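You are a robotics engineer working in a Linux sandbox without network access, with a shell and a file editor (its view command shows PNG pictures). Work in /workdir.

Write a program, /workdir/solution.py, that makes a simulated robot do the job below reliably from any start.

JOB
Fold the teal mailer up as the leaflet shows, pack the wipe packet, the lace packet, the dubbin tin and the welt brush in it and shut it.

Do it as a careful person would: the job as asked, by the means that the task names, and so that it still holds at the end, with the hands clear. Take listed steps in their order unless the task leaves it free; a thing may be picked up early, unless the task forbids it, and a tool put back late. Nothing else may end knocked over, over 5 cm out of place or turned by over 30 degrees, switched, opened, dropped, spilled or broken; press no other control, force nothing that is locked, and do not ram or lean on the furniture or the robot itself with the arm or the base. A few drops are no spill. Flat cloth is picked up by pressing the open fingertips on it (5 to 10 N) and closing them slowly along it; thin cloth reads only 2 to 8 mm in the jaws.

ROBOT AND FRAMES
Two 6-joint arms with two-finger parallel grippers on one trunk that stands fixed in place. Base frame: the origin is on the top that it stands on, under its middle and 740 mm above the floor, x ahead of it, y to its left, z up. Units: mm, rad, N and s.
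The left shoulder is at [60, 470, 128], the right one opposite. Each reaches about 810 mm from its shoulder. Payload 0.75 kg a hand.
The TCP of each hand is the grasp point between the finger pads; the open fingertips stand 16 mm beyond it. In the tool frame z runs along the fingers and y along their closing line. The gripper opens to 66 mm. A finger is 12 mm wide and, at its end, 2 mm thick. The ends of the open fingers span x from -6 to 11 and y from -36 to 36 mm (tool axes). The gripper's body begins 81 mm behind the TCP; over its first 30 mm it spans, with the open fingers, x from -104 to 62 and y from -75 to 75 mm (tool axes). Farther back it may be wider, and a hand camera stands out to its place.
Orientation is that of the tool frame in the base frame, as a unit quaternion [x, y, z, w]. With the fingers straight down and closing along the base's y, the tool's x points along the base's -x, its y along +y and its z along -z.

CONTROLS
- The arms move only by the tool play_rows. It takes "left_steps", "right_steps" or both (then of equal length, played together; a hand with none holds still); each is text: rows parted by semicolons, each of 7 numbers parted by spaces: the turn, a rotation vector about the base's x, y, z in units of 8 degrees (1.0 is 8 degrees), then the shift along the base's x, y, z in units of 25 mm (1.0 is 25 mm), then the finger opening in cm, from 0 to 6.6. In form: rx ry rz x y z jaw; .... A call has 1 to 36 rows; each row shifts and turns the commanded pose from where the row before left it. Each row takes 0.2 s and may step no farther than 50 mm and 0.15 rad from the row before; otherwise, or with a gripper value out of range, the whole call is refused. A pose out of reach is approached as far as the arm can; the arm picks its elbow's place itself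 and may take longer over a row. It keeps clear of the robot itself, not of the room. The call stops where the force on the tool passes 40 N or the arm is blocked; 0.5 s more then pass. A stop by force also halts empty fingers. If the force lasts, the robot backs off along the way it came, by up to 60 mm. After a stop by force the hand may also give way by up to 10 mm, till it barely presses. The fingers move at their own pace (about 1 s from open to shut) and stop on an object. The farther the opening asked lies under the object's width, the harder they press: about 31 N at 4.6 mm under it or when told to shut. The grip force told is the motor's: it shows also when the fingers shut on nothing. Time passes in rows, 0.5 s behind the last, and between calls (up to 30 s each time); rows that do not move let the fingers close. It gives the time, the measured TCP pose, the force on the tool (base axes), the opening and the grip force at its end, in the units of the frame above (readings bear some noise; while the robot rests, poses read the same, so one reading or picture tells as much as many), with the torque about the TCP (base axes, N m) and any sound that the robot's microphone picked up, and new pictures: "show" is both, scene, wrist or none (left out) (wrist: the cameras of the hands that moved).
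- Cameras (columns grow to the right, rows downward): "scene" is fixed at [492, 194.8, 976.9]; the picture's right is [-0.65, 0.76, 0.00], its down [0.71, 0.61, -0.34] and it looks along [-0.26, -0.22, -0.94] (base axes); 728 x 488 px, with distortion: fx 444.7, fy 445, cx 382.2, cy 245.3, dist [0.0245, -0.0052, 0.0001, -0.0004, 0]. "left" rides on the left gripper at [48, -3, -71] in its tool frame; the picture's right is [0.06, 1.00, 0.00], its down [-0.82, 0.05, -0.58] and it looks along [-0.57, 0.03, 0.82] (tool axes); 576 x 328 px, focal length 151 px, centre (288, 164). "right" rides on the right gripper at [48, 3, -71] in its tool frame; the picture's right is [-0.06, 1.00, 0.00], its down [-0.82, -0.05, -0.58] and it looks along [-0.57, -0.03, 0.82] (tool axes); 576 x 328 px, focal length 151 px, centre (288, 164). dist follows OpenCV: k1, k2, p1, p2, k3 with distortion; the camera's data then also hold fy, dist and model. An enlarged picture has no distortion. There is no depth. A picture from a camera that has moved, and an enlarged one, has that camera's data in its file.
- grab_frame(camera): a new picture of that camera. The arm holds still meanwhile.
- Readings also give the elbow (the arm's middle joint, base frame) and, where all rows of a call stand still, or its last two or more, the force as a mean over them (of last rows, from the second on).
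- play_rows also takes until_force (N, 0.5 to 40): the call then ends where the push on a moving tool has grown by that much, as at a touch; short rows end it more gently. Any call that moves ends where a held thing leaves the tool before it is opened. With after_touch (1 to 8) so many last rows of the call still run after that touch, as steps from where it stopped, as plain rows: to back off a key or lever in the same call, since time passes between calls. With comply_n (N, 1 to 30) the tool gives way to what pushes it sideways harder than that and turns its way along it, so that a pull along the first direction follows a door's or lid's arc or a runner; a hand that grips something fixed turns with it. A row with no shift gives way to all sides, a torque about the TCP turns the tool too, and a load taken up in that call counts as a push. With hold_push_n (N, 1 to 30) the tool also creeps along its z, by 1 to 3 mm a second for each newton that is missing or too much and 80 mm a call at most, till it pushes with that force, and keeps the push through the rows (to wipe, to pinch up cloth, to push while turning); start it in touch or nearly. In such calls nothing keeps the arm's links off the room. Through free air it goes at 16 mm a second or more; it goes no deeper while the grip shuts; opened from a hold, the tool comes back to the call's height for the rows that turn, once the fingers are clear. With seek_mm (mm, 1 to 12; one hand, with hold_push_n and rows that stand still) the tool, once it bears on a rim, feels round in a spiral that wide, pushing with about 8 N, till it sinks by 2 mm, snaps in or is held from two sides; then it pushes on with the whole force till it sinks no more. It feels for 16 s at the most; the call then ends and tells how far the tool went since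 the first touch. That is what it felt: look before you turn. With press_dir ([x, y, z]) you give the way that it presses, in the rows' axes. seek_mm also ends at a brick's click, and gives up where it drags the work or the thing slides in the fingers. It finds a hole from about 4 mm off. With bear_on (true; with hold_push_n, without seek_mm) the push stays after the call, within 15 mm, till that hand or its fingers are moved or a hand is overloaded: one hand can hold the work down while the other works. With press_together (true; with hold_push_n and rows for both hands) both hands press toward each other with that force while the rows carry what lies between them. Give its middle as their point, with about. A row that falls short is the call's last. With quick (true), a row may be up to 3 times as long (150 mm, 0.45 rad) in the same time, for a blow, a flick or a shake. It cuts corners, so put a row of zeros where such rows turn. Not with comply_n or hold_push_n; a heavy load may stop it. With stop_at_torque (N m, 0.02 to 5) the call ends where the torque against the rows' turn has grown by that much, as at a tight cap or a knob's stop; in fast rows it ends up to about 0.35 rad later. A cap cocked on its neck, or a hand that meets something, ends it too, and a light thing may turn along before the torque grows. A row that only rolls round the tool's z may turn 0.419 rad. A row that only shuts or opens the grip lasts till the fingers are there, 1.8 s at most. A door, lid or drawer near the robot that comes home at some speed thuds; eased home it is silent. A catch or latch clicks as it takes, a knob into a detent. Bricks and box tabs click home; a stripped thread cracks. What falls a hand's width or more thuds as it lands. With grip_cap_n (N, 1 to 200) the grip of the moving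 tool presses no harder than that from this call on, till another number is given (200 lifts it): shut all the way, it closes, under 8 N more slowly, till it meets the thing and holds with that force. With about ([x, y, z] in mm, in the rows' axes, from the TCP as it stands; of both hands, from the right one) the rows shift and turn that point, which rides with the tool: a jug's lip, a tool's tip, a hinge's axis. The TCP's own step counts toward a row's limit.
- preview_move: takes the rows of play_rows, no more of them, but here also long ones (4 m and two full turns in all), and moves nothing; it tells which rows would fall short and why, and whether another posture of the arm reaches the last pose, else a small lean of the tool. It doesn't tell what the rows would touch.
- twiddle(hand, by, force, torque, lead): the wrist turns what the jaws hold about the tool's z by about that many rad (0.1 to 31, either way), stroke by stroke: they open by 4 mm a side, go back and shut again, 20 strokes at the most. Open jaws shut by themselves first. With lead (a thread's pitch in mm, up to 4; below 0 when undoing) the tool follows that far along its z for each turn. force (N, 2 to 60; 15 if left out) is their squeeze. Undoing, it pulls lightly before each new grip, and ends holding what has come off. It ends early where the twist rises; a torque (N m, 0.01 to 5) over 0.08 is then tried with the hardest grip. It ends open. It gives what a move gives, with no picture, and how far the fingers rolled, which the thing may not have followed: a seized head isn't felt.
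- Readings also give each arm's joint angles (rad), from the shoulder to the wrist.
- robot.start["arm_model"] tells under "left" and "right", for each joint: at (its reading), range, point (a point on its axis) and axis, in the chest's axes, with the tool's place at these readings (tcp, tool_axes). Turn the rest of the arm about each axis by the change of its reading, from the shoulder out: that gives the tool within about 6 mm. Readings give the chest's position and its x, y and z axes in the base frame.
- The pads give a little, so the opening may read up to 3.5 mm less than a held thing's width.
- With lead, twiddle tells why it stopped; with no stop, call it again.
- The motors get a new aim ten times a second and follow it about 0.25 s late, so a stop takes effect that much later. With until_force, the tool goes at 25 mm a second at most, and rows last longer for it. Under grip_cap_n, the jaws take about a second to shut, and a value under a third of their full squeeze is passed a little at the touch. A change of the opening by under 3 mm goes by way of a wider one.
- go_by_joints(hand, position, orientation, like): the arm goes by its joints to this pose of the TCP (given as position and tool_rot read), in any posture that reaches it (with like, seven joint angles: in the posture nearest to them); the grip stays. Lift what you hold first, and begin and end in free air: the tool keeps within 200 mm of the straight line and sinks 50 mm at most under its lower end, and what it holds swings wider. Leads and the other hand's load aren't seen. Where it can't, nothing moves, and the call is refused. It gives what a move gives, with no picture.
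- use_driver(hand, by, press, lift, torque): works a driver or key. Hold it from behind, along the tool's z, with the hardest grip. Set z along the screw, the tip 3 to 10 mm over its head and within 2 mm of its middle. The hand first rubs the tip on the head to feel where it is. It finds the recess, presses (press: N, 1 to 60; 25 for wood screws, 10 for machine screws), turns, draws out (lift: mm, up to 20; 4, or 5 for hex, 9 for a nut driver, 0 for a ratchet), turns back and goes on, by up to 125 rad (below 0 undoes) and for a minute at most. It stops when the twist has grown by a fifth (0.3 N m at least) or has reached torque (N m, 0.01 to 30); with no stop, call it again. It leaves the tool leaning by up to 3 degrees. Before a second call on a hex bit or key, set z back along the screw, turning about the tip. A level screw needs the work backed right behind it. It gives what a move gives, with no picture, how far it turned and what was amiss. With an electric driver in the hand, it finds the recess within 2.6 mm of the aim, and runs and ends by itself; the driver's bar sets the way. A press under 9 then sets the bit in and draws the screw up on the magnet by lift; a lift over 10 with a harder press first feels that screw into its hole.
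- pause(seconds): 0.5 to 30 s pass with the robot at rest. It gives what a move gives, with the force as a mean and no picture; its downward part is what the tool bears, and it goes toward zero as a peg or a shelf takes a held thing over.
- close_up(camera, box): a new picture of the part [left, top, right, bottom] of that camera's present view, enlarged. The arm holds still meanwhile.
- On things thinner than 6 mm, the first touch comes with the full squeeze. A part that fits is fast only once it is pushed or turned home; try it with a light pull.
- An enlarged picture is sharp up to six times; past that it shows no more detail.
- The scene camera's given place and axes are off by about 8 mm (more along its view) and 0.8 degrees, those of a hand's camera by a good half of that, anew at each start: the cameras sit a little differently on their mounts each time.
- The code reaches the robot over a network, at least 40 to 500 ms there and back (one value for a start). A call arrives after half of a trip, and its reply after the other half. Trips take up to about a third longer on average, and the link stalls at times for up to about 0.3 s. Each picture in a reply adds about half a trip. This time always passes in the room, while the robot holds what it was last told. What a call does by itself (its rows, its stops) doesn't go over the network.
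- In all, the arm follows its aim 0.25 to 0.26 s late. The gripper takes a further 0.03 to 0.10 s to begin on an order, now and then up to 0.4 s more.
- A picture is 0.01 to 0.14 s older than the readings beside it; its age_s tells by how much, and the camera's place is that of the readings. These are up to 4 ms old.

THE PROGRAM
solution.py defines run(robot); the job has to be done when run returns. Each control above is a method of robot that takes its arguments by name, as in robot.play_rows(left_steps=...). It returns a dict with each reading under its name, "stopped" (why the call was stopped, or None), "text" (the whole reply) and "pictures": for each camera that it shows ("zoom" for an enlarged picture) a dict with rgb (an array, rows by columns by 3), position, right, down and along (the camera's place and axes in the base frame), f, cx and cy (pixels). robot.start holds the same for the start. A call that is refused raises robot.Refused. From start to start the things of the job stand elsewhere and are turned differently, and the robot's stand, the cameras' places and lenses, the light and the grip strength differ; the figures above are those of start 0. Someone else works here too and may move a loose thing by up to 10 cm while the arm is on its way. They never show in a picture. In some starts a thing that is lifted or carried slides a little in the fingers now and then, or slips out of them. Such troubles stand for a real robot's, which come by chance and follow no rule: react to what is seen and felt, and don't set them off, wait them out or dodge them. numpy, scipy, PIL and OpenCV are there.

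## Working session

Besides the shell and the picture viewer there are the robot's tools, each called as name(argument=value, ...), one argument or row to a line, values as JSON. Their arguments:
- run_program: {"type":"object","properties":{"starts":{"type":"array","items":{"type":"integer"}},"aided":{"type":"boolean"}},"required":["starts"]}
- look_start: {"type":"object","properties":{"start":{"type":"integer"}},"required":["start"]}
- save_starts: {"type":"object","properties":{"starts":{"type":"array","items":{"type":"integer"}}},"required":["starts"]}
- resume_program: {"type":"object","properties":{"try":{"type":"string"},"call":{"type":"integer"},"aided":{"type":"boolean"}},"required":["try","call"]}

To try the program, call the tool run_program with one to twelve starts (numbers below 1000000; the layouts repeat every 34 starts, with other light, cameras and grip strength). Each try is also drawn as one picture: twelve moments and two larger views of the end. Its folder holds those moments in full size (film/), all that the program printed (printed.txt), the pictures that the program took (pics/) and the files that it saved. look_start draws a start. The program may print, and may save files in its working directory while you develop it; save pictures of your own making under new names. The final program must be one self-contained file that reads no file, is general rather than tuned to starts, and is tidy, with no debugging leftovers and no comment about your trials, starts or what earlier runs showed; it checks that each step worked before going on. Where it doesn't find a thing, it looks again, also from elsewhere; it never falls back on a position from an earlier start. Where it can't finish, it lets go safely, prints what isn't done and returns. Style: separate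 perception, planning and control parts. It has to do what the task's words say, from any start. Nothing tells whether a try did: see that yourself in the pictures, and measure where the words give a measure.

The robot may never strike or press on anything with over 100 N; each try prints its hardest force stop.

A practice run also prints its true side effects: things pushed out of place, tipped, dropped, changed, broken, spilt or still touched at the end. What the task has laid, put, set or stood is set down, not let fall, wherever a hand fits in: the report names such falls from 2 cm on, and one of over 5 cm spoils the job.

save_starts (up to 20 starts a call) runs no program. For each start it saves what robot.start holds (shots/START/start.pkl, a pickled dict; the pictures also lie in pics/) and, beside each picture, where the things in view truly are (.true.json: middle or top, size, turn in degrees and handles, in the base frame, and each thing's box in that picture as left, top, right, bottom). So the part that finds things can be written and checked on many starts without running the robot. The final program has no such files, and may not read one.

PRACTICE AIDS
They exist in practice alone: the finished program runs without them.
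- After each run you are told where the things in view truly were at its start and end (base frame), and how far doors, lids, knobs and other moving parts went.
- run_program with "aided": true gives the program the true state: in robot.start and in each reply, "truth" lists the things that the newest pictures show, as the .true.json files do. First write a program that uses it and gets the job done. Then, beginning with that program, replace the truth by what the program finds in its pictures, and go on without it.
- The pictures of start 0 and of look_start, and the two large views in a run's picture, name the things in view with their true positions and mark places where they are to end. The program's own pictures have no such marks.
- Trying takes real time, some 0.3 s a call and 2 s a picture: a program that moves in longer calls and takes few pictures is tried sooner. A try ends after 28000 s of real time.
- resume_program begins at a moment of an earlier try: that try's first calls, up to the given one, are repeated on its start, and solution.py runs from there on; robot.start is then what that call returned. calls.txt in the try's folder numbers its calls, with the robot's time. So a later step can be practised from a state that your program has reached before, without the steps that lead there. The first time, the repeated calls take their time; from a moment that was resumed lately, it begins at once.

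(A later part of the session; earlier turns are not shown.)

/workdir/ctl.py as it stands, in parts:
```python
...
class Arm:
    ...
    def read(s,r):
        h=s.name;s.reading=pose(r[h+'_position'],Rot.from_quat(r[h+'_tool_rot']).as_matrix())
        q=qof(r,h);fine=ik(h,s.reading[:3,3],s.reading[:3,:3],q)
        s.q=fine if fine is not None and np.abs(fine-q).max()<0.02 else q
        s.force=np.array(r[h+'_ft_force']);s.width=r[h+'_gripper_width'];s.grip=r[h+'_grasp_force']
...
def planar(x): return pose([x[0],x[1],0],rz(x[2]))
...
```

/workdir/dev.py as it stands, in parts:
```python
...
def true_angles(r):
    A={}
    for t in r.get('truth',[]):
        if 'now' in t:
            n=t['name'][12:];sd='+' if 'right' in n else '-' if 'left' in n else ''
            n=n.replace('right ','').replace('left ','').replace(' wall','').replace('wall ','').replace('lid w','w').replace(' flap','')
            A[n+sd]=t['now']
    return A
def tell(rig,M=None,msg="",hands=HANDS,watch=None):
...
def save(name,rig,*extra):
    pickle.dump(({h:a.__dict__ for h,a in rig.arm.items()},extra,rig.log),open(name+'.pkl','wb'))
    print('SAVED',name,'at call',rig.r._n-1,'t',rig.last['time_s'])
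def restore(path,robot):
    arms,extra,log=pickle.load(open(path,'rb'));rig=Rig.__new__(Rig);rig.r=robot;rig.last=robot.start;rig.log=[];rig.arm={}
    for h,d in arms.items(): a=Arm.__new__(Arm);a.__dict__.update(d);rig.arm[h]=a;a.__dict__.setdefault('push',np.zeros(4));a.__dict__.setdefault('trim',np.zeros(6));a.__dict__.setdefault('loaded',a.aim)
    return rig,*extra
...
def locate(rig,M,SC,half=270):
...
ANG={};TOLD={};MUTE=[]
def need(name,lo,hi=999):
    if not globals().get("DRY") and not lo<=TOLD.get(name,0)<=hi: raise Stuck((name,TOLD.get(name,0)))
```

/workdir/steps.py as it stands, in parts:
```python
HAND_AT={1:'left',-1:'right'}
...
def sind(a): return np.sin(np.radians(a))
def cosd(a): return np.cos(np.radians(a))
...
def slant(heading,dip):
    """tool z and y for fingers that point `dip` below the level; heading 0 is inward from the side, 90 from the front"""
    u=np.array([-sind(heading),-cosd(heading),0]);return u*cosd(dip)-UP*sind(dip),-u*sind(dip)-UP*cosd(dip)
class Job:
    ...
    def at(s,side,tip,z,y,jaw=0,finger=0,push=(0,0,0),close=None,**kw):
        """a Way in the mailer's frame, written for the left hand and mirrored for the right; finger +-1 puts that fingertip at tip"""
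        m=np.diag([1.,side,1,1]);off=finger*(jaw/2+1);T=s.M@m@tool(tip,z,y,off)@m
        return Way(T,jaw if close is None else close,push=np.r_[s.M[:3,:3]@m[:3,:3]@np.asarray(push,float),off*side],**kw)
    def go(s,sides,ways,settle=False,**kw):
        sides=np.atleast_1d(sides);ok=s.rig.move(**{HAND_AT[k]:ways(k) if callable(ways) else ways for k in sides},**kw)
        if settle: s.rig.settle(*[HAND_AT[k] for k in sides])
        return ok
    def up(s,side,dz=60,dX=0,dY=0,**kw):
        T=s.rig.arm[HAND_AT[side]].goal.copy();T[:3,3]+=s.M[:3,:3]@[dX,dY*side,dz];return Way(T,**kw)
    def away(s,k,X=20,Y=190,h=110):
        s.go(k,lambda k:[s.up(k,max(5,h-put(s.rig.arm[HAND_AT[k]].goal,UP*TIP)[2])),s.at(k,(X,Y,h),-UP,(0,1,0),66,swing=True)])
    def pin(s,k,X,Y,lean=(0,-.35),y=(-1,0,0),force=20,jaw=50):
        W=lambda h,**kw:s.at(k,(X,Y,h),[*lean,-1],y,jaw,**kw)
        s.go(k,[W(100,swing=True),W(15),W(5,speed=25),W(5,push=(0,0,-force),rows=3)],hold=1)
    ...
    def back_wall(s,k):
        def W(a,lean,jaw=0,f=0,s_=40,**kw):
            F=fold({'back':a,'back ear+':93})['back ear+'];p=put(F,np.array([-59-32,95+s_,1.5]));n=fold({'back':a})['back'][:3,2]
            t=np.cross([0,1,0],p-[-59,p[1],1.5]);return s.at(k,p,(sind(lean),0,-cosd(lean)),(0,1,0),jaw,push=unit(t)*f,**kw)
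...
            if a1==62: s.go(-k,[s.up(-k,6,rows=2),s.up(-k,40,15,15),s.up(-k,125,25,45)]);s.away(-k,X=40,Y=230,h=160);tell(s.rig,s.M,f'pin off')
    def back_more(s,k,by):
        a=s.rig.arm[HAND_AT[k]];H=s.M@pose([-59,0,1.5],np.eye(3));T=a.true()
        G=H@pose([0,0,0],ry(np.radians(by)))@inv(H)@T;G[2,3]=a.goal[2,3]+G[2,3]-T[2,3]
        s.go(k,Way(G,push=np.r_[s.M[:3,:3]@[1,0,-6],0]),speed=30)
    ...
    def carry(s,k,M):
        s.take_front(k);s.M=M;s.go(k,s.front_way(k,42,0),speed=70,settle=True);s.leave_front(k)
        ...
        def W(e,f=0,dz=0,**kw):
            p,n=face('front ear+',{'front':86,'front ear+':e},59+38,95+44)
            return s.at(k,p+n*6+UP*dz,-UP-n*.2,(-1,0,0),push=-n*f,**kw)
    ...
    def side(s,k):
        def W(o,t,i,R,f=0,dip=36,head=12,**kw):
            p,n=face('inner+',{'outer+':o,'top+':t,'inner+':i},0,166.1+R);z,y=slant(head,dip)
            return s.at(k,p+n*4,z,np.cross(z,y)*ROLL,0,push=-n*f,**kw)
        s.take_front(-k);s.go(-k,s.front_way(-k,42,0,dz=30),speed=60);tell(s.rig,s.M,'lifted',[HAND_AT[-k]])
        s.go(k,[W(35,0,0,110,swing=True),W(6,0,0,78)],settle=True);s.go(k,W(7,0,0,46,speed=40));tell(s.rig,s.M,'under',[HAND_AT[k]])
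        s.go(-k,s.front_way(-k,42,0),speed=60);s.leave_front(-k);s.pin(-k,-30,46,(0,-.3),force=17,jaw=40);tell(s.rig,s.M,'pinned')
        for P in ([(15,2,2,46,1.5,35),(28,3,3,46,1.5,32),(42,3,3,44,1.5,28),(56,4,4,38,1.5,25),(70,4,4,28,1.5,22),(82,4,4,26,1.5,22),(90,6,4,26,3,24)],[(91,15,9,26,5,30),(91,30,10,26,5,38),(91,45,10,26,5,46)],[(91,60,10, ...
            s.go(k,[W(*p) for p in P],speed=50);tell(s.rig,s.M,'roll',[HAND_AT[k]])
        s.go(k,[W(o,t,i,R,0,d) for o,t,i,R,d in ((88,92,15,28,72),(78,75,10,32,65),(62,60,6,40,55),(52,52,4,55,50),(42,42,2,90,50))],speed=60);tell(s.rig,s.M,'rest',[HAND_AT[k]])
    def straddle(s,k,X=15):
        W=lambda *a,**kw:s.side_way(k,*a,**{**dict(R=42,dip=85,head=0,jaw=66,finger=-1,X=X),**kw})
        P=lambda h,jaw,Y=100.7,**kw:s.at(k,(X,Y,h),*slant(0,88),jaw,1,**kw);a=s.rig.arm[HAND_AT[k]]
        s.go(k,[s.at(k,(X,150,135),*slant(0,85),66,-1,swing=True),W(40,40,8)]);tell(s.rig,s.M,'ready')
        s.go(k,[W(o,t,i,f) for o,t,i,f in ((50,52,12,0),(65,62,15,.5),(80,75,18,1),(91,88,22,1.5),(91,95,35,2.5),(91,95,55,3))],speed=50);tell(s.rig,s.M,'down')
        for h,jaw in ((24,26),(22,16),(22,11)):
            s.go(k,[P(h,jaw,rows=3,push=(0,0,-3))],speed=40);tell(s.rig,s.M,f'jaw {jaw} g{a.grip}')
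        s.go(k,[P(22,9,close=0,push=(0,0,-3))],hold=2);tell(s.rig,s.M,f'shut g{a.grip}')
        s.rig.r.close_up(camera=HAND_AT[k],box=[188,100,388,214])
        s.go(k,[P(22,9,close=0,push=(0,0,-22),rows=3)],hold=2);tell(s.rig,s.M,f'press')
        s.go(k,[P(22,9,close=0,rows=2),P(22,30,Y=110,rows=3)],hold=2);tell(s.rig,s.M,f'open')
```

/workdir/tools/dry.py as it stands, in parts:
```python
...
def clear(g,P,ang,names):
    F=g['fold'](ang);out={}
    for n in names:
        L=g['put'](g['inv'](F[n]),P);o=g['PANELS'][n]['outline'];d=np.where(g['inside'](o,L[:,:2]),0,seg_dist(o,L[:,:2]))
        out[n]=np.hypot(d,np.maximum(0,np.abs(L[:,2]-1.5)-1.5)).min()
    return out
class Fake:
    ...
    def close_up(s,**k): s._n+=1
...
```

resume_program(
  try="008_start23",
  call=9,
  aided=true,
)

```text
start 23: the program ran to its end; ended at 482 s after 182 calls; force stops 1, the hardest at 41 N; side effects: kit mailer left back ear is still touched; picture: runs/040_start23/film.png
truly, at the start (base frame, mm): teal mailer middle [228.0, 7.0, 2.0], turned 88.0 degrees; wipe packet middle [173.0, 325.0, 9.0], turned 32.0 degrees; teal mailer inside top [224.0, 7.0, 3.0], turned 88.0 degrees; lace packet middle [69.0, 249.0, 9.0], turned -11.0 degrees; dubbin tin middle [171.0, -372.0, 9.0], turned -29.0 degrees; welt brush middle [247.0, -301.0, 10.0], turned 85.0 degrees; teal mailer left front ear middle [313.0, -117.0, 2.0], turned to -0.0 degrees (shut 90.0, open 0.0); teal mailer right front ear middle [320.0, 125.0, 2.0], turned to -0.0 degrees (shut 90.0, open 0.0); teal mailer left inner wall middle [222.0, -190.0, 2.0], turned to 0.0 degrees (shut 90.0, open 0.0); teal mailer front wall middle [317.0, 4.0, 2.0], turned to 0.0 degrees (shut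 90.0, open 0.0); teal mailer left wall top middle [223.0, -156.0, 2.0], turned to 0.0 degrees (shut 90.0, open 0.0); teal mailer left outer wall middle [224.0, -122.0, 2.0], turned to -0.0 degrees (shut 90.0, open 0.0); teal mailer right outer wall middle [232.0, 135.0, 2.0], turned to -0.0 degrees (shut 90.0, open 0.0); teal mailer right wall top middle [233.0, 169.0, 2.0], turned to 0.0 degrees (shut 90.0, open 0.0); teal mailer right inner wall middle [234.0, 203.0, 2.0], turned to 0.0 degrees (shut 90.0, open 0.0); teal mailer right back ear middle [143.0, 130.0, 2.0], turned to 0.0 degrees (shut 90.0, open 0.0)
truly, at the end (base frame, mm): teal mailer middle [353.0, -2.0, 2.0], turned 92.0 degrees; wipe packet middle [173.0, 325.0, 9.0], turned 32.0 degrees; teal mailer inside top [349.0, -2.0, 3.0], turned 92.0 degrees; lace packet middle [69.0, 249.0, 9.0], turned -11.0 degrees; welt brush middle [279.0, -275.0, 10.0], turned 82.0 degrees; teal mailer left back ear middle [324.0, -100.0, 31.0], turned to 85.6 degrees (shut 90.0, open 0.0); teal mailer left outer wall middle [358.0, -124.0, 20.0], turned to 38.0 degrees (shut 90.0, open 0.0); teal mailer left wall top middle [358.0, -149.0, 43.0], turned to 46.4 degrees (shut 90.0, open 0.0); teal mailer left inner wall middle [359.0, -151.0, 76.0], turned to 1.2 degrees (shut 90.0, open 0.0); teal mailer right lid wing middle [289.0, 105.0, 121.0], turned to 0.3 degrees (shut 90.0, open 0.0); teal mailer right inner wall middle [347.0, 148.0, 55.0], turned to 30.4 degrees (shut 90.0, open 0.0); teal mailer left lid wing middle [298.0, -114.0, 121.0], turned to 0.6 degrees (shut 90.0, open 0.0); teal mailer right front ear middle [384.0, 98.0, 32.0], turned to 82.3 degrees (shut 90.0, open 0.0); teal mailer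 right back ear middle [316.0, 95.0, 31.0], turned to 82.4 degrees (shut 90.0, open 0.0); teal mailer back wall middle [294.0, -4.0, 32.0], turned to 90.1 degrees (shut 90.0, open 0.0); teal mailer lid middle [293.0, -4.0, 120.0], turned to -0.6 degrees (shut 90.0, open 0.0)
truly, parts that move: teal mailer left front ear turns from 90 (shut) to 0 (open) degrees: -0 at the start, -77.2 to 172 on the way, 94.3 at the end; teal mailer right front ear turns from 90 (shut) to 0 (open) degrees: -0 at the start, -77.2 to 172 on the way, 82.3 at the end; teal mailer left inner wall turns from 90 (shut) to 0 (open) degrees: 0 at the start, -1.2 to 11.4 on the way, 1.2 at the end; teal mailer front wall turns from 90 (shut) to 0 (open) degrees: 0 at the start, 0 to 161.1 on the way, 85.3 at the end; teal mailer left wall top turns from 90 (shut) to 0 (open) degrees: 0 at the start, -0.1 to 88.5 on the way, 46.4 at the end; teal mailer left outer wall turns from 90 (shut) to 0 (open) degrees: -0 at the start, -0 to 94.6 on the way, 38 at the end; teal mailer right outer wall turns from 90 (shut) to 0 (open) degrees: -0 at the start, -0 to 91.6 on the way, 16.8 at the end; teal mailer right wall top turns from 90 (shut) to 0 (open) degrees: 0 at the start, 0 to 103.9 on the way, 58.7 at the end
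```

```bash
cd /workdir && ./lg
```

```text
runs/040_start23
{'back ear+': 93.2, 'outer+': 0.2, 'wing+': 0.5, 'back': -0.1, 'top+': -0.0, 'inner-': -0.1, 'inner+': -0.0, 'lid': -0.0, 'top-': -0.1, 'outer-': 0.2, 'back ear-': 93.2, 'wing-': 0.4, 'front': 84.4, 'front ear-': 94.5, 'front ear+': 94.2}
  at (221.0 3.0) 0.2 306
SAVED b at call 95 t 287.9
lifted #102 r(62 -23 70) e(0 -1 -3) F(1 1 -3) w2 | (221 4 25) 91 5 front=81
under #105 l(3 214 9) e(3 2 -1) F(-2 3 2) w0 | (224 3 28) 92 6 
pinned #109 l(4 212 9) e(4 0 -1) F(-1 1 0) w0 r(-31 -47 3) e(-1 -1 -2) F(2 6 18) w40 | (224 0 2) 92 0 front=85 inner+=4 outer+=7 top+=4
roll #110 l(1 96 96) e(1 -3 -0) F(-1 1 -1) w0 | (224 0 2) 92 0 inner+=5 outer+=86 top+=6
roll #111 l(1 72 86) e(1 -2 -0) F(-2 4 4) w0 | (224 0 2) 92 0 fear+=107 inner+=13 outer+=92 top+=30
roll #112 l(1 65 57) e(1 0 0) F(-2 -1 5) w0 | (224 -1 2) 92 0 fear+=89 inner+=35 outer+=87 top+=90
roll #113 l(2 68 48) e(2 2 -1) F(-1 -2 6) w0 | (224 -1 2) 92 0 inner+=64 outer+=89
rest #114 l(1 155 139) e(1 -1 -0) F(2 -3 0) w0 | (224 -1 2) 92 0 inner+=31 outer+=49 top+=49
  at (221.8 -6.0) 1.3 279
lifted #123 l(61 24 70) e(-1 1 -3) F(1 -1 -2) w2 | (220 -2 23) 90 5 front=82
  !! stopped in row 1 (right hand): the force on the tool passed its limit at 41 N (the readings are from after the stop); the commanded pose is now the measured one []
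under #128 r(19 -219 13) e(18 -7 3) F(-7 -13 34) w0 | (221 -3 27) 90 5 
pinned #132 l(-32 51 3) e(-2 5 -2) F(0 -4 11) w40 r(20 -215 13) e(19 -3 3) F(-1 -3 27) w0 | (225 2 2) 89 0 front=84 inner-=3 outer+=42 outer-=7 top+=47 top-=4
roll #133 r(14 -100 89) e(13 -1 -7) F(-0 -2 -0) w0 | (225 2 2) 89 0 inner-=5 outer-=84 top-=6
roll #134 r(15 -74 80) e(14 0 -6) F(-3 -4 4) w0 | (225 2 2) 89 0 fear-=127 inner-=11 outer-=93 top-=29
roll #135 r(15 -63 66) e(15 1 9) F(-8 -14 24) w0 | (225 2 2) 89 0 fear-=143 inner-=1 outer-=95 top-=86
roll #136 r(16 -64 65) e(15 3 16) F(-11 -14 31) w0 | (225 2 2) 89 0 inner-=-1 top-=88
rest #137 r(18 -158 135) e(18 -1 -4) F(2 1 -1) w0 | (225 2 2) 89 0 inner-=2 outer-=52 top-=47
  at (224.0 3.8) -0.9 281
SAVED c at call 139 t 394.6
  at (337.6 -1.6) -1.5 265
  at (337.5 -1.8) -1.6 222
ear held #162 l(-16 43 3) e(-2 1 -2) F(1 -0 14) w40 r(-91 -92 43) e(-0 1 2) F(-1 -3 0) w2 | (338 0 2) 89 0 front=85 inner+=30
back 30 #163 l(-11 46 3) e(3 3 -2) F(3 -1 10) w40 r(-53 -97 54) e(14 -3 1) F(-4 1 -2) w3 | (347 3 2) 93 0 back=27 bear-=89 outer-=51
back 62 #164 l(-11 46 3) e(3 3 -2) F(2 -1 11) w41 r(-24 -98 52) e(14 -5 4) F(-4 -4 3) w2 | (347 3 2) 93 0 back=57 bear+=89 bear-=85 fear-=94
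pin off #166 l(41 226 168) e(2 -4 8) F(4 -3 1) w66 r(-21 -99 52) e(17 -6 3) F(-2 -2 2) w2 | (350 2 2) 93 0 outer-=50 top-=46
back 75 #167 l(41 227 168) e(2 -3 8) F(3 -2 1) w66 r(-11 -99 47) e(17 -6 4) F(-2 -2 6) w2 | (350 2 2) 93 0 back=68 bear-=83 outer-=48
  at (350.1 0.7) 2.8 155
more #169 r(-16 -99 33) e(2 0 2) F(-6 -4 10) w2 | (350 2 2) 93 0 back=90 outer-=25
  at (349.5 0.5) 3.0 138
more #171 r(-15 -99 34) e(2 1 0) F(3 5 8) w2 | (350 2 2) 93 0 bear-=84 outer-=32
  at (349.4 0.5) 3.0 135
SAVED d at call 172 t 459.2
ready #173 l(6 181 96) e(1 -4 10) F(-0 -0 1) w66 r(-15 -99 34) e(2 1 0) F(2 4 7) w2 | (350 2 2) 93 0 top+=46
down #174 l(12 105 36) e(8 4 12) F(1 -1 2) w66 r(-15 -100 33) e(3 -1 -0) F(2 2 5) w2 | (353 0 2) 92 0 fear+=80 inner+=44 outer+=7 outer-=35 top+=87
jaw 26 g1.0 #175 l(10 88 32) e(5 1 8) F(-2 5 1) w27 r(-14 -101 33) e(3 -2 -0) F(2 1 4) w2 | (354 -2 2) 92 0 bear+=104 bear-=86 fear+=102 inner+=54 outer+=16 outer-=39 top+=102
jaw 16 g0.1 #176 l(11 90 31) e(6 -1 8) F(5 -5 3) w16 r(-14 -101 33) e(3 -2 -0) F(1 2 5) w2 | (354 -2 2) 92 0 bear+=97 fear+=96 inner+=55 outer+=11
jaw 11 g1.8 #177 l(11 94 30) e(6 -0 7) F(5 -5 1) w11 r(-14 -101 33) e(3 -2 -0) F(1 2 4) w2 | (353 -2 2) 92 0 bear+=90 fear+=90 outer+=5 top+=104
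shut g28.3 #178 l(10 94 30) e(6 -1 8) F(4 -4 1) w2 r(-14 -101 33) e(3 -2 -0) F(1 2 4) w2 | (353 -2 2) 92 0 bear+=86 fear+=86 inner+=31 outer+=17 top+=59
press #180 l(10 97 27) e(5 2 5) F(4 -1 24) w2 r(-14 -101 33) e(3 -2 -0) F(2 2 4) w2 | (353 -2 2) 92 0 bear+=82 fear+=82
open #181 l(8 92 32) e(3 -2 9) F(-1 0 -1) w30 r(-14 -101 33) e(3 -2 -0) F(1 1 4) w2 | (353 -2 2) 92 0 
end #182 l(6 92 108) e(2 -2 5) F(-0 -1 -2) w30 r(-14 -101 33) e(3 -2 -0) F(0 1 4) w2 | (353 -2 2) 92 0 
```

```bash
cd /workdir
python3 - <<'E'
s=open('steps.py').read()
a=s.index("    def straddle(")
s=s[:a]+'''    def straddle(s,k,X=15):
        def O(o,r,dip,jaw,**kw): return s.at(k,(X,98.2+r*cosd(o)+2.5*sind(o),1.5+r*sind(o)-2.5*cosd(o)),*slant(0,dip),jaw,1,**kw)
        def I(phi,R=40,f=0,**kw):
            p=np.array([91.5-R*cosd(phi)-2.5*sind(phi),62.7-R*sind(phi)+2.5*cosd(phi)]);h=min(42,p[1]-1);d=np.array([100.7,h])-p
            return O(90,h-1.5,np.degrees(np.arctan2(d[0],-d[1])),np.linalg.norm(d)-2,push=(0,0,-f),**kw)
        a=s.rig.arm[HAND_AT[k]];T=lambda m:tell(s.rig,s.M,m+f' g{a.grip}',[HAND_AT[k]])
        s.go(k,[s.at(k,(X,185,95),*slant(0,40),66,1,swing=True),O(28,55,40,66)],settle=True);T('ready')
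        s.go(k,[O(o,r,d,66) for o,r,d in ((45,46,40),(60,42,41),(75,41,43),(90,41,46))],speed=50);T('up')
        s.go(k,[I(p,f=f,rows=2) for p,f in ((-12,0),(0,1),(15,3),(30,3))],speed=50);T('30')
        s.go(k,[I(p,f=3,rows=2) for p in (45,60,72)],speed=50);T('72')
        s.go(k,[I(p,f=2,rows=2) for p in (82,90)],speed=50);T('90')
        s.go(k,[I(90,f=2,close=0)],hold=2);T('shut')
        s.rig.r.close_up(camera=HAND_AT[k],box=[188,100,388,214])
        s.go(k,[I(90,f=18,close=0,rows=3)],hold=2);T('press')
        s.go(k,[I(90,close=0,rows=2),I(90,close=24)],hold=2);T('open')
'''
s=s.replace("def W(o,t,i,R,f=0,dip=36,head=12","def W(o,t,i,R,f=0,dip=44,head=12").replace("(15,2,2,46,1.5,35),(28,3,3,46,1.5,32),(42,3,3,44,1.5,28)","(15,2,2,48,1.5,41),(28,3,3,47,1.5,35),(42,3,3,44,1.5,29)").replace("W(6,0,0,78)],settle=True);s.go(k,W(7,0,0,46,speed=40))","W(7,0,0,71)],settle=True);s.go(k,W(8,0,0,48,speed=40))")
s=s.replace(",[(91,102,25,26,6,75)])",")").replace("(88,92,15,28,72)","(88,92,10,28,72)")
s=s.replace("X=40,Y=230,h=160);tell","X=20,Y=260,h=160);tell")
open('steps.py','w').write(s)
E
cat > e.py <<'E'
@quiet
def run(robot):
    rig,M,SC=restore('/workdir/runs/040_start23/b.pkl',robot);J=Job(rig,M)
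    def loc(): ANG.update(TOLD);J.M=locate(rig,J.M,SC)
    MUTE.append(1);tell(rig);loc()
    J.side(1);J.away([1,-1],Y=250,h=160);loc();need('top+',30)
    J.carry(-1,planar([336,0,-.05]));J.away(-1,X=-60,Y=230,h=160);loc()
    J.pin(1,-14,42,(-.05,-.05),(-1,1,0),force=18,jaw=40);loc()
    J.back_wall(-1);need('back',50);MUTE.clear();print(TOLD)
    for _ in range(2):
        loc();a=true_angles(rig.last).get('back',80)
        if abs(a-88)>1: J.back_more(-1,87-a);tell(rig,J.M,'more',['right'])
    loc();save('d',rig,J.M,SC)
    J.straddle(1,X=5)
    J.go(1,J.up(1,80));tell(rig,J.M,'end');save('e',rig,J.M,SC)
E
./mk runs/040_start23/b.pkl | tail -11
```

```text
more t=73 gap 220 low 208 76 mast 289 l q4<1.4 q3,5=-0.1,0.5 r q4<1.4 q3,5=0.3,0.8 
more t=75 gap 222 low 208 67 mast 306 l q4<1.4 q3,5=-0.1,0.5 r q4<1.6 q3,5=0.3,0.8 
ready g0 t=78 gap 128 low 41 67 mast 314 l q4<1.4 q3,5=1.2,-0.5 r q4<1.6 q3,5=0.3,0.8 
up g0 t=80 gap 75 low 45 67 mast 314 l q4<0.8 q3,5=1.0,-0.1 r q4<1.6 q3,5=0.3,0.8 
30 g0 t=83 gap 25 low 68 67 mast 295 l q4<1.2 q3,5=-0.0,0.8 r q4<1.6 q3,5=0.3,0.8 
72 g0 t=85 gap 24 low 72 67 mast 295 l q4<1.2 q3,5=-0.0,0.8 r q4<1.6 q3,5=0.3,0.8 
90 g0 t=86 gap 36 low 68 67 mast 299 l q4<1.1 q3,5=0.0,0.8 r q4<1.6 q3,5=0.3,0.8 
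shut g0 t=88 gap 44 low 68 67 mast 302 l q4<1.1 q3,5=0.0,0.8 r q4<1.6 q3,5=0.3,0.8 
press g0 t=89 gap 44 low 68 67 mast 302 l q4<1.1 q3,5=0.0,0.8 r q4<1.6 q3,5=0.3,0.8 
open g0 t=91 gap 44 low 67 67 mast 302 l q4<1.1 q3,5=0.0,0.8 r q4<1.6 q3,5=0.3,0.8 
end t=93 gap 44 low 94 67 mast 302 l q4<1.3 q3,5=-0.0,0.8 r q4<1.6 q3,5=0.3,0.8 
```

```bash
cd /workdir && ls && wc -l *.py && cat mk lg
```

```text
build.py
ctl.py
dev.py
e.py
kin.py
lg
lib0.py
mk
model.py
pics
runs
shots
solution.py
start0
steps.py
tools
view
    2 build.py
  162 ctl.py
   54 dev.py
   15 e.py
   37 kin.py
   50 lib0.py
  133 model.py
  533 solution.py
  127 steps.py
 1113 total
#!/bin/sh
cd /workdir && python3 build.py kin.py model.py ctl.py steps.py dev.py e.py && [ -n "$1" ] && python3 tools/dry.py $1
#!/bin/sh
cd /workdir; d=$(ls -d runs/* | tail -1); echo $d; cat $d/log.txt
```

```bash
cd /workdir && cat steps.py && cat e.py
```

```text
HAND_AT={1:'left',-1:'right'}
UP=np.array([0,0,1.]);ROLL=1
def sind(a): return np.sin(np.radians(a))
def cosd(a): return np.cos(np.radians(a))
def face(name,angles,X,Y):
    """a point on a panel's printed outside, and the normal that points away from it"""
    F=fold(angles)[name];return put(F,np.array([X,Y,0.])),-F[:3,2]
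def slant(heading,dip):
    """tool z and y for fingers that point `dip` below the level; heading 0 is inward from the side, 90 from the front"""
    u=np.array([-sind(heading),-cosd(heading),0]);return u*cosd(dip)-UP*sind(dip),-u*sind(dip)-UP*cosd(dip)
class Job:
    def __init__(s,rig,M): s.rig=rig;s.M=M
    def at(s,side,tip,z,y,jaw=0,finger=0,push=(0,0,0),close=None,**kw):
        """a Way in the mailer's frame, written for the left hand and mirrored for the right; finger +-1 puts that fingertip at tip"""
        m=np.diag([1.,side,1,1]);off=finger*(jaw/2+1);T=s.M@m@tool(tip,z,y,off)@m
        return Way(T,jaw if close is None else close,push=np.r_[s.M[:3,:3]@m[:3,:3]@np.asarray(push,float),off*side],**kw)
    def go(s,sides,ways,settle=False,**kw):
        sides=np.atleast_1d(sides);ok=s.rig.move(**{HAND_AT[k]:ways(k) if callable(ways) else ways for k in sides},**kw)
        if settle: s.rig.settle(*[HAND_AT[k] for k in sides])
        return ok
    def up(s,side,dz=60,dX=0,dY=0,**kw):
        T=s.rig.arm[HAND_AT[side]].goal.copy();T[:3,3]+=s.M[:3,:3]@[dX,dY*side,dz];return Way(T,**kw)
    def away(s,k,X=20,Y=190,h=110):
        s.go(k,lambda k:[s.up(k,max(5,h-put(s.rig.arm[HAND_AT[k]].goal,UP*TIP)[2])),s.at(k,(X,Y,h),-UP,(0,1,0),66,swing=True)])
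    def pin(s,k,X,Y,lean=(0,-.35),y=(-1,0,0),force=20,jaw=50):
        W=lambda h,**kw:s.at(k,(X,Y,h),[*lean,-1],y,jaw,**kw)
        s.go(k,[W(100,swing=True),W(15),W(5,speed=25),W(5,push=(0,0,-force),rows=3)],hold=1)
    def nip_way(s,k,hinge,out,R,a,dz=0,f=0,shut=False,lean=0,low=0.7,**kw):
        out=np.array([*out,0.]);jaw=min(66,R+7);tilt=np.degrees((3-low)/jaw);w=jaw-(3+a/20 if a else 0)
        e=out*cosd(a-tilt)+UP*sind(a-tilt);n=out*sind(a-tilt)-UP*cosd(a-tilt)
        return s.at(k,np.r_[hinge,3+dz+lean*6]+out*(R+2.5-jaw+(jaw-w)/2),n-[0,lean,0],e,w,-1,push=-UP*f,close=R-8 if shut else 66 if a else jaw,**kw)
    def nip_down(s,ks,W,press):
        s.go(ks,lambda k:[W(k,0,90,swing=True),W(k,0,12),W(k,0,5,speed=25)],settle=True)
        s.go(ks,lambda k:[W(k,0,0,speed=15),W(k,0,f=press,rows=2)])
    def nip_off(s,ks,W,a):
        s.go(ks,lambda k:[W(k,a(k),1,shut=True,rows=2),W(k,a(k),3),W(k,a(k),4)],hold=2,grip_cap_n=200)
        s.go(ks,lambda k:[W(k,a(k),12),W(k,a(k)/2,70)])
    def nip(s,k,hinge,out,R,angle,press=18):
        W=lambda k,*a,**kw:s.nip_way(k,hinge,out,R,*a,**kw)
        s.nip_down(k,W,press)
        s.go(k,[W(k,0,f=press,shut=True)],hold=2,grip_cap_n=9)
        s.go(k,[W(k,a,f=press+2,shut=True) for a in np.linspace(0,angle,5)[1:]],turn=0.4);tell(s.rig,s.M,'rolled',[HAND_AT[k]])
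        s.nip_off(k,W,lambda k:angle)
    def nip_front(s,angle=50,press=19):
        W=lambda k,*a,**kw:s.nip_way(k,(59,82),(1,0),60.7,*a,lean=.33,low=0,**kw);lag={1:6,-1:9}
        s.nip_down([1,-1],W,press)
        s.go(-1,W(-1,0,f=press,shut=True),hold=2,grip_cap_n=10)
        s.go(-1,W(-1,6,f=press+5,shut=True),turn=0.3);tell(s.rig,s.M,'6')
        s.go(1,W(1,0,f=press,shut=True),hold=2,grip_cap_n=10)
        s.go([1,-1],lambda k:W(k,9-(k>0)*6,f=press+5,shut=True),turn=0.3);tell(s.rig,s.M,'9')
        s.go(-1,[W(-1,9,f=press,rows=0)],hold=2);s.go(-1,[W(-1,0,f=press-4)],turn=0.4);tell(s.rig,s.M,'back')
        s.go(-1,W(-1,0,f=press,shut=True),hold=2);tell(s.rig,s.M,'again')
        s.go([1,-1],lambda k:[W(k,a-lag[k],f=press+5,shut=True) for a in np.linspace(9,angle,6)[1:]],turn=0.3);tell(s.rig,s.M,'rolled')
        s.nip_off([1,-1],W,lambda k:angle-lag[k])
    def front(s):
        def S(X,h,Y=60,dip=28,f=(0,0,0),jaw=66,**k): return s.at(1,(X,Y,h),*slant(55,dip),jaw,1,push=f,**k)
        def A(a,r=54,f=0,**k): return S(59+r*cosd(a)+2.5*sind(a),1.5+r*sind(a)-2.5*cosd(a),f=(-f*sind(a),0,f*cosd(a)),**k)
        def B(a,r=46,f=0,**k): return A(a,r,f,Y=45,dip=np.interp(a,[60,160],[42,48]),jaw=22,**k)
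        s.pin(-1,-20,22,(.35,-.2),(0,1,0),14)
        s.go(1,[B(40,110,swing=True),B(8,70)],settle=True);s.go(1,B(9,50,speed=30));tell(s.rig,s.M,'under')
        s.go(1,[B(a,np.interp(a,[20,50],[50,46]),np.interp(a,[20,60,135,150],[3.5,3.5,3.5,6])) for a in np.linspace(20,168,16)],speed=40);tell(s.rig,s.M,'168')
        s.go(1,[B(172,46,14,rows=2)],speed=40,hold=2);tell(s.rig,s.M,'press')
        s.go(1,[B(a,r,f) for a,r,f in ((165,46,3),(140,46,2),(115,50,1),(98,58,0),(90,75,0),(85,95,0))],speed=60)
    def back_wall(s,k):
        def W(a,lean,jaw=0,f=0,s_=40,**kw):
            F=fold({'back':a,'back ear+':93})['back ear+'];p=put(F,np.array([-59-32,95+s_,1.5]));n=fold({'back':a})['back'][:3,2]
            t=np.cross([0,1,0],p-[-59,p[1],1.5]);return s.at(k,p,(sind(lean),0,-cosd(lean)),(0,1,0),jaw,push=unit(t)*f,**kw)
        s.go(k,[W(0,50,30,s_=100,swing=True),W(0,55,30)],settle=True);s.go(k,W(0,55),hold=2,grip_cap_n=20);tell(s.rig,s.M,'ear held')
        for a0,a1 in ((0,30),(30,62),(62,75)):
            s.go(k,[W(a,55-a*.93,f=np.interp(a,[0,12,60],[0,6,4.5])) for a in np.linspace(a0,a1,5)[1:]],speed=40);tell(s.rig,s.M,f'back {a1}')
            if a1==62: s.go(-k,[s.up(-k,6,rows=2),s.up(-k,40,15,15),s.up(-k,125,25,45)]);s.away(-k,X=20,Y=260,h=160);tell(s.rig,s.M,f'pin off')
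    def back_more(s,k,by):
        a=s.rig.arm[HAND_AT[k]];H=s.M@pose([-59,0,1.5],np.eye(3));T=a.true()
        G=H@pose([0,0,0],ry(np.radians(by)))@inv(H)@T;G[2,3]=a.goal[2,3]+G[2,3]-T[2,3]
        s.go(k,Way(G,push=np.r_[s.M[:3,:3]@[1,0,-6],0]),speed=30)
    def hold_front(s,k):
        def H(r,jaw,a=86,**kw): return s.at(k,(59+r*cosd(a),45,1.5+r*sind(a)),(-cosd(a),-.3,-sind(a)),(-1,0,0),jaw,**kw)
        s.go(k,[H(95,40,swing=True),H(40,40)]);s.go(k,[H(40,0)],hold=1);s.go(k,[H(40,0,push=(0,0,-12),rows=2)])
    def front_way(s,k,r,jaw,a=86,dz=0,**kw): return s.at(k,(59+r*cosd(a),22+(r-42)*.35,1.5+r*sind(a)+dz),(-cosd(a),-.35,-sind(a)),(-1,0,0),jaw,**kw)
    def take_front(s,k):
        s.go(k,[s.front_way(k,95,40,swing=True),s.front_way(k,42,40)],settle=True);s.go(k,[s.front_way(k,42,0)],hold=2)
    def leave_front(s,k): s.go(k,s.front_way(k,42,30),hold=3);s.go(k,s.up(k,50))
    def carry(s,k,M):
        s.take_front(k);s.M=M;s.go(k,s.front_way(k,42,0),speed=70,settle=True);s.leave_front(k)
    def let_go(s,k,jaw=40):
        s.go(k,[Way(rows=2),Way(jaw=jaw)],hold=3);s.go(k,s.up(k,60))
    def front_ear(s,k):
        def W(e,f=0,dz=0,**kw):
            p,n=face('front ear+',{'front':86,'front ear+':e},59+38,95+44)
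            return s.at(k,p+n*6+UP*dz,-UP-n*.2,(-1,0,0),push=-n*f,**kw)
        s.go(k,[W(-65,dz=60,swing=True),W(-65)]+[W(a,f=1.2,speed=60) for a in np.linspace(-45,178,12)]+[W(178,f=3.5,rows=2)],hold=2);tell(s.rig,s.M,'ear')
        s.go(k,[W(a,f=1.2*max(0,a-90)/90) for a in np.linspace(170,80,7)]+[W(80,dz=60)],speed=80)
    def back_ear(s,k):
        def W(e,f=0,R=44,**kw):
            p,n=face('back ear+',{'back ear+':e},-86,95+R)
            return s.at(k,p+n*2,*slant(25,np.interp(e,[60,160],[45,75])),22,1,push=-n*f,**kw)
        s.go(k,[W(45,R=110,swing=True),W(9,R=66)],settle=True);s.go(k,W(11,R=46,speed=30));tell(s.rig,s.M,'under')
        s.go(k,[W(e,1.5,R=np.interp(e,[20,60],[46,42])) for e in np.linspace(18,172,12)]+[W(172,10,42,rows=2)],speed=60,hold=1);tell(s.rig,s.M,'over')
        s.go(k,[W(e,f,R) for e,f,R in ((168,1,42),(145,.5,44),(120,0,52),(105,0,66),(100,0,100))],speed=80)
    def side_way(s,k,o,t,i,f=0,R=45,dip=45,head=20,jaw=0,finger=1,X=5,**kw):
        p,n=face('inner+',{'outer+':o,'top+':t,'inner+':i},X,166.1+R)
        return s.at(k,p+n*2,*slant(head,dip),jaw,finger,push=-n*f,**kw)
    def side(s,k):
        def W(o,t,i,R,f=0,dip=44,head=12,**kw):
            p,n=face('inner+',{'outer+':o,'top+':t,'inner+':i},0,166.1+R);z,y=slant(head,dip)
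            return s.at(k,p+n*4,z,np.cross(z,y)*ROLL,0,push=-n*f,**kw)
        s.take_front(-k);s.go(-k,s.front_way(-k,42,0,dz=30),speed=60);tell(s.rig,s.M,'lifted',[HAND_AT[-k]])
        s.go(k,[W(35,0,0,110,swing=True),W(7,0,0,71)],settle=True);s.go(k,W(8,0,0,48,speed=40));tell(s.rig,s.M,'under',[HAND_AT[k]])
        s.go(-k,s.front_way(-k,42,0),speed=60);s.leave_front(-k);s.pin(-k,-30,46,(0,-.3),force=17,jaw=40);tell(s.rig,s.M,'pinned')
        for P in ([(15,2,2,48,1.5,41),(28,3,3,47,1.5,35),(42,3,3,44,1.5,29),(56,4,4,38,1.5,25),(70,4,4,28,1.5,22),(82,4,4,26,1.5,22),(90,6,4,26,3,24)],[(91,15,9,26,5,30),(91,30,10,26,5,38),(91,45,10,26,5,46)],[(91,60,10,26,5,54),(91,75,10,26,4.5,62),(91,90,10,26,4.5,68),(91,100,12,26,5,72)]):
            s.go(k,[W(*p) for p in P],speed=50);tell(s.rig,s.M,'roll',[HAND_AT[k]])
        s.go(k,[W(o,t,i,R,0,d) for o,t,i,R,d in ((88,92,10,28,72),(78,75,10,32,65),(62,60,6,40,55),(52,52,4,55,50),(42,42,2,90,50))],speed=60);tell(s.rig,s.M,'rest',[HAND_AT[k]])
    def straddle(s,k,X=15):
        def O(o,r,dip,jaw,**kw): return s.at(k,(X,98.2+r*cosd(o)+2.5*sind(o),1.5+r*sind(o)-2.5*cosd(o)),*slant(0,dip),jaw,1,**kw)
        def I(phi,R=40,f=0,**kw):
            p=np.array([91.5-R*cosd(phi)-2.5*sind(phi),62.7-R*sind(phi)+2.5*cosd(phi)]);h=min(42,p[1]-1);d=np.array([100.7,h])-p
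            return O(90,h-1.5,np.degrees(np.arctan2(d[0],-d[1])),np.linalg.norm(d)-2,push=(0,0,-f),**kw)
        a=s.rig.arm[HAND_AT[k]];T=lambda m:tell(s.rig,s.M,m+f' g{a.grip}',[HAND_AT[k]])
        s.go(k,[s.at(k,(X,185,95),*slant(0,40),66,1,swing=True),O(28,55,40,66)],settle=True);T('ready')
        s.go(k,[O(o,r,d,66) for o,r,d in ((45,46,40),(60,42,41),(75,41,43),(90,41,46))],speed=50);T('up')
        s.go(k,[I(p,f=f,rows=2) for p,f in ((-12,0),(0,1),(15,3),(30,3))],speed=50);T('30')
        s.go(k,[I(p,f=3,rows=2) for p in (45,60,72)],speed=50);T('72')
        s.go(k,[I(p,f=2,rows=2) for p in (82,90)],speed=50);T('90')
        s.go(k,[I(90,f=2,close=0)],hold=2);T('shut')
        s.rig.r.close_up(camera=HAND_AT[k],box=[188,100,388,214])
        s.go(k,[I(90,f=18,close=0,rows=3)],hold=2);T('press')
        s.go(k,[I(90,close=0,rows=2),I(90,close=24)],hold=2);T('open')
@quiet
def run(robot):
    rig,M,SC=restore('/workdir/runs/040_start23/b.pkl',robot);J=Job(rig,M)
    def loc(): ANG.update(TOLD);J.M=locate(rig,J.M,SC)
    MUTE.append(1);tell(rig);loc()
    J.side(1);J.away([1,-1],Y=250,h=160);loc();need('top+',30)
    J.carry(-1,planar([336,0,-.05]));J.away(-1,X=-60,Y=230,h=160);loc()
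    J.pin(1,-14,42,(-.05,-.05),(-1,1,0),force=18,jaw=40);loc()
    J.back_wall(-1);need('back',50);MUTE.clear();print(TOLD)
    for _ in range(2):
        loc();a=true_angles(rig.last).get('back',80)
        if abs(a-88)>1: J.back_more(-1,87-a);tell(rig,J.M,'more',['right'])
    loc();save('d',rig,J.M,SC)
    J.straddle(1,X=5)
    J.go(1,J.up(1,80));tell(rig,J.M,'end');save('e',rig,J.M,SC)
```

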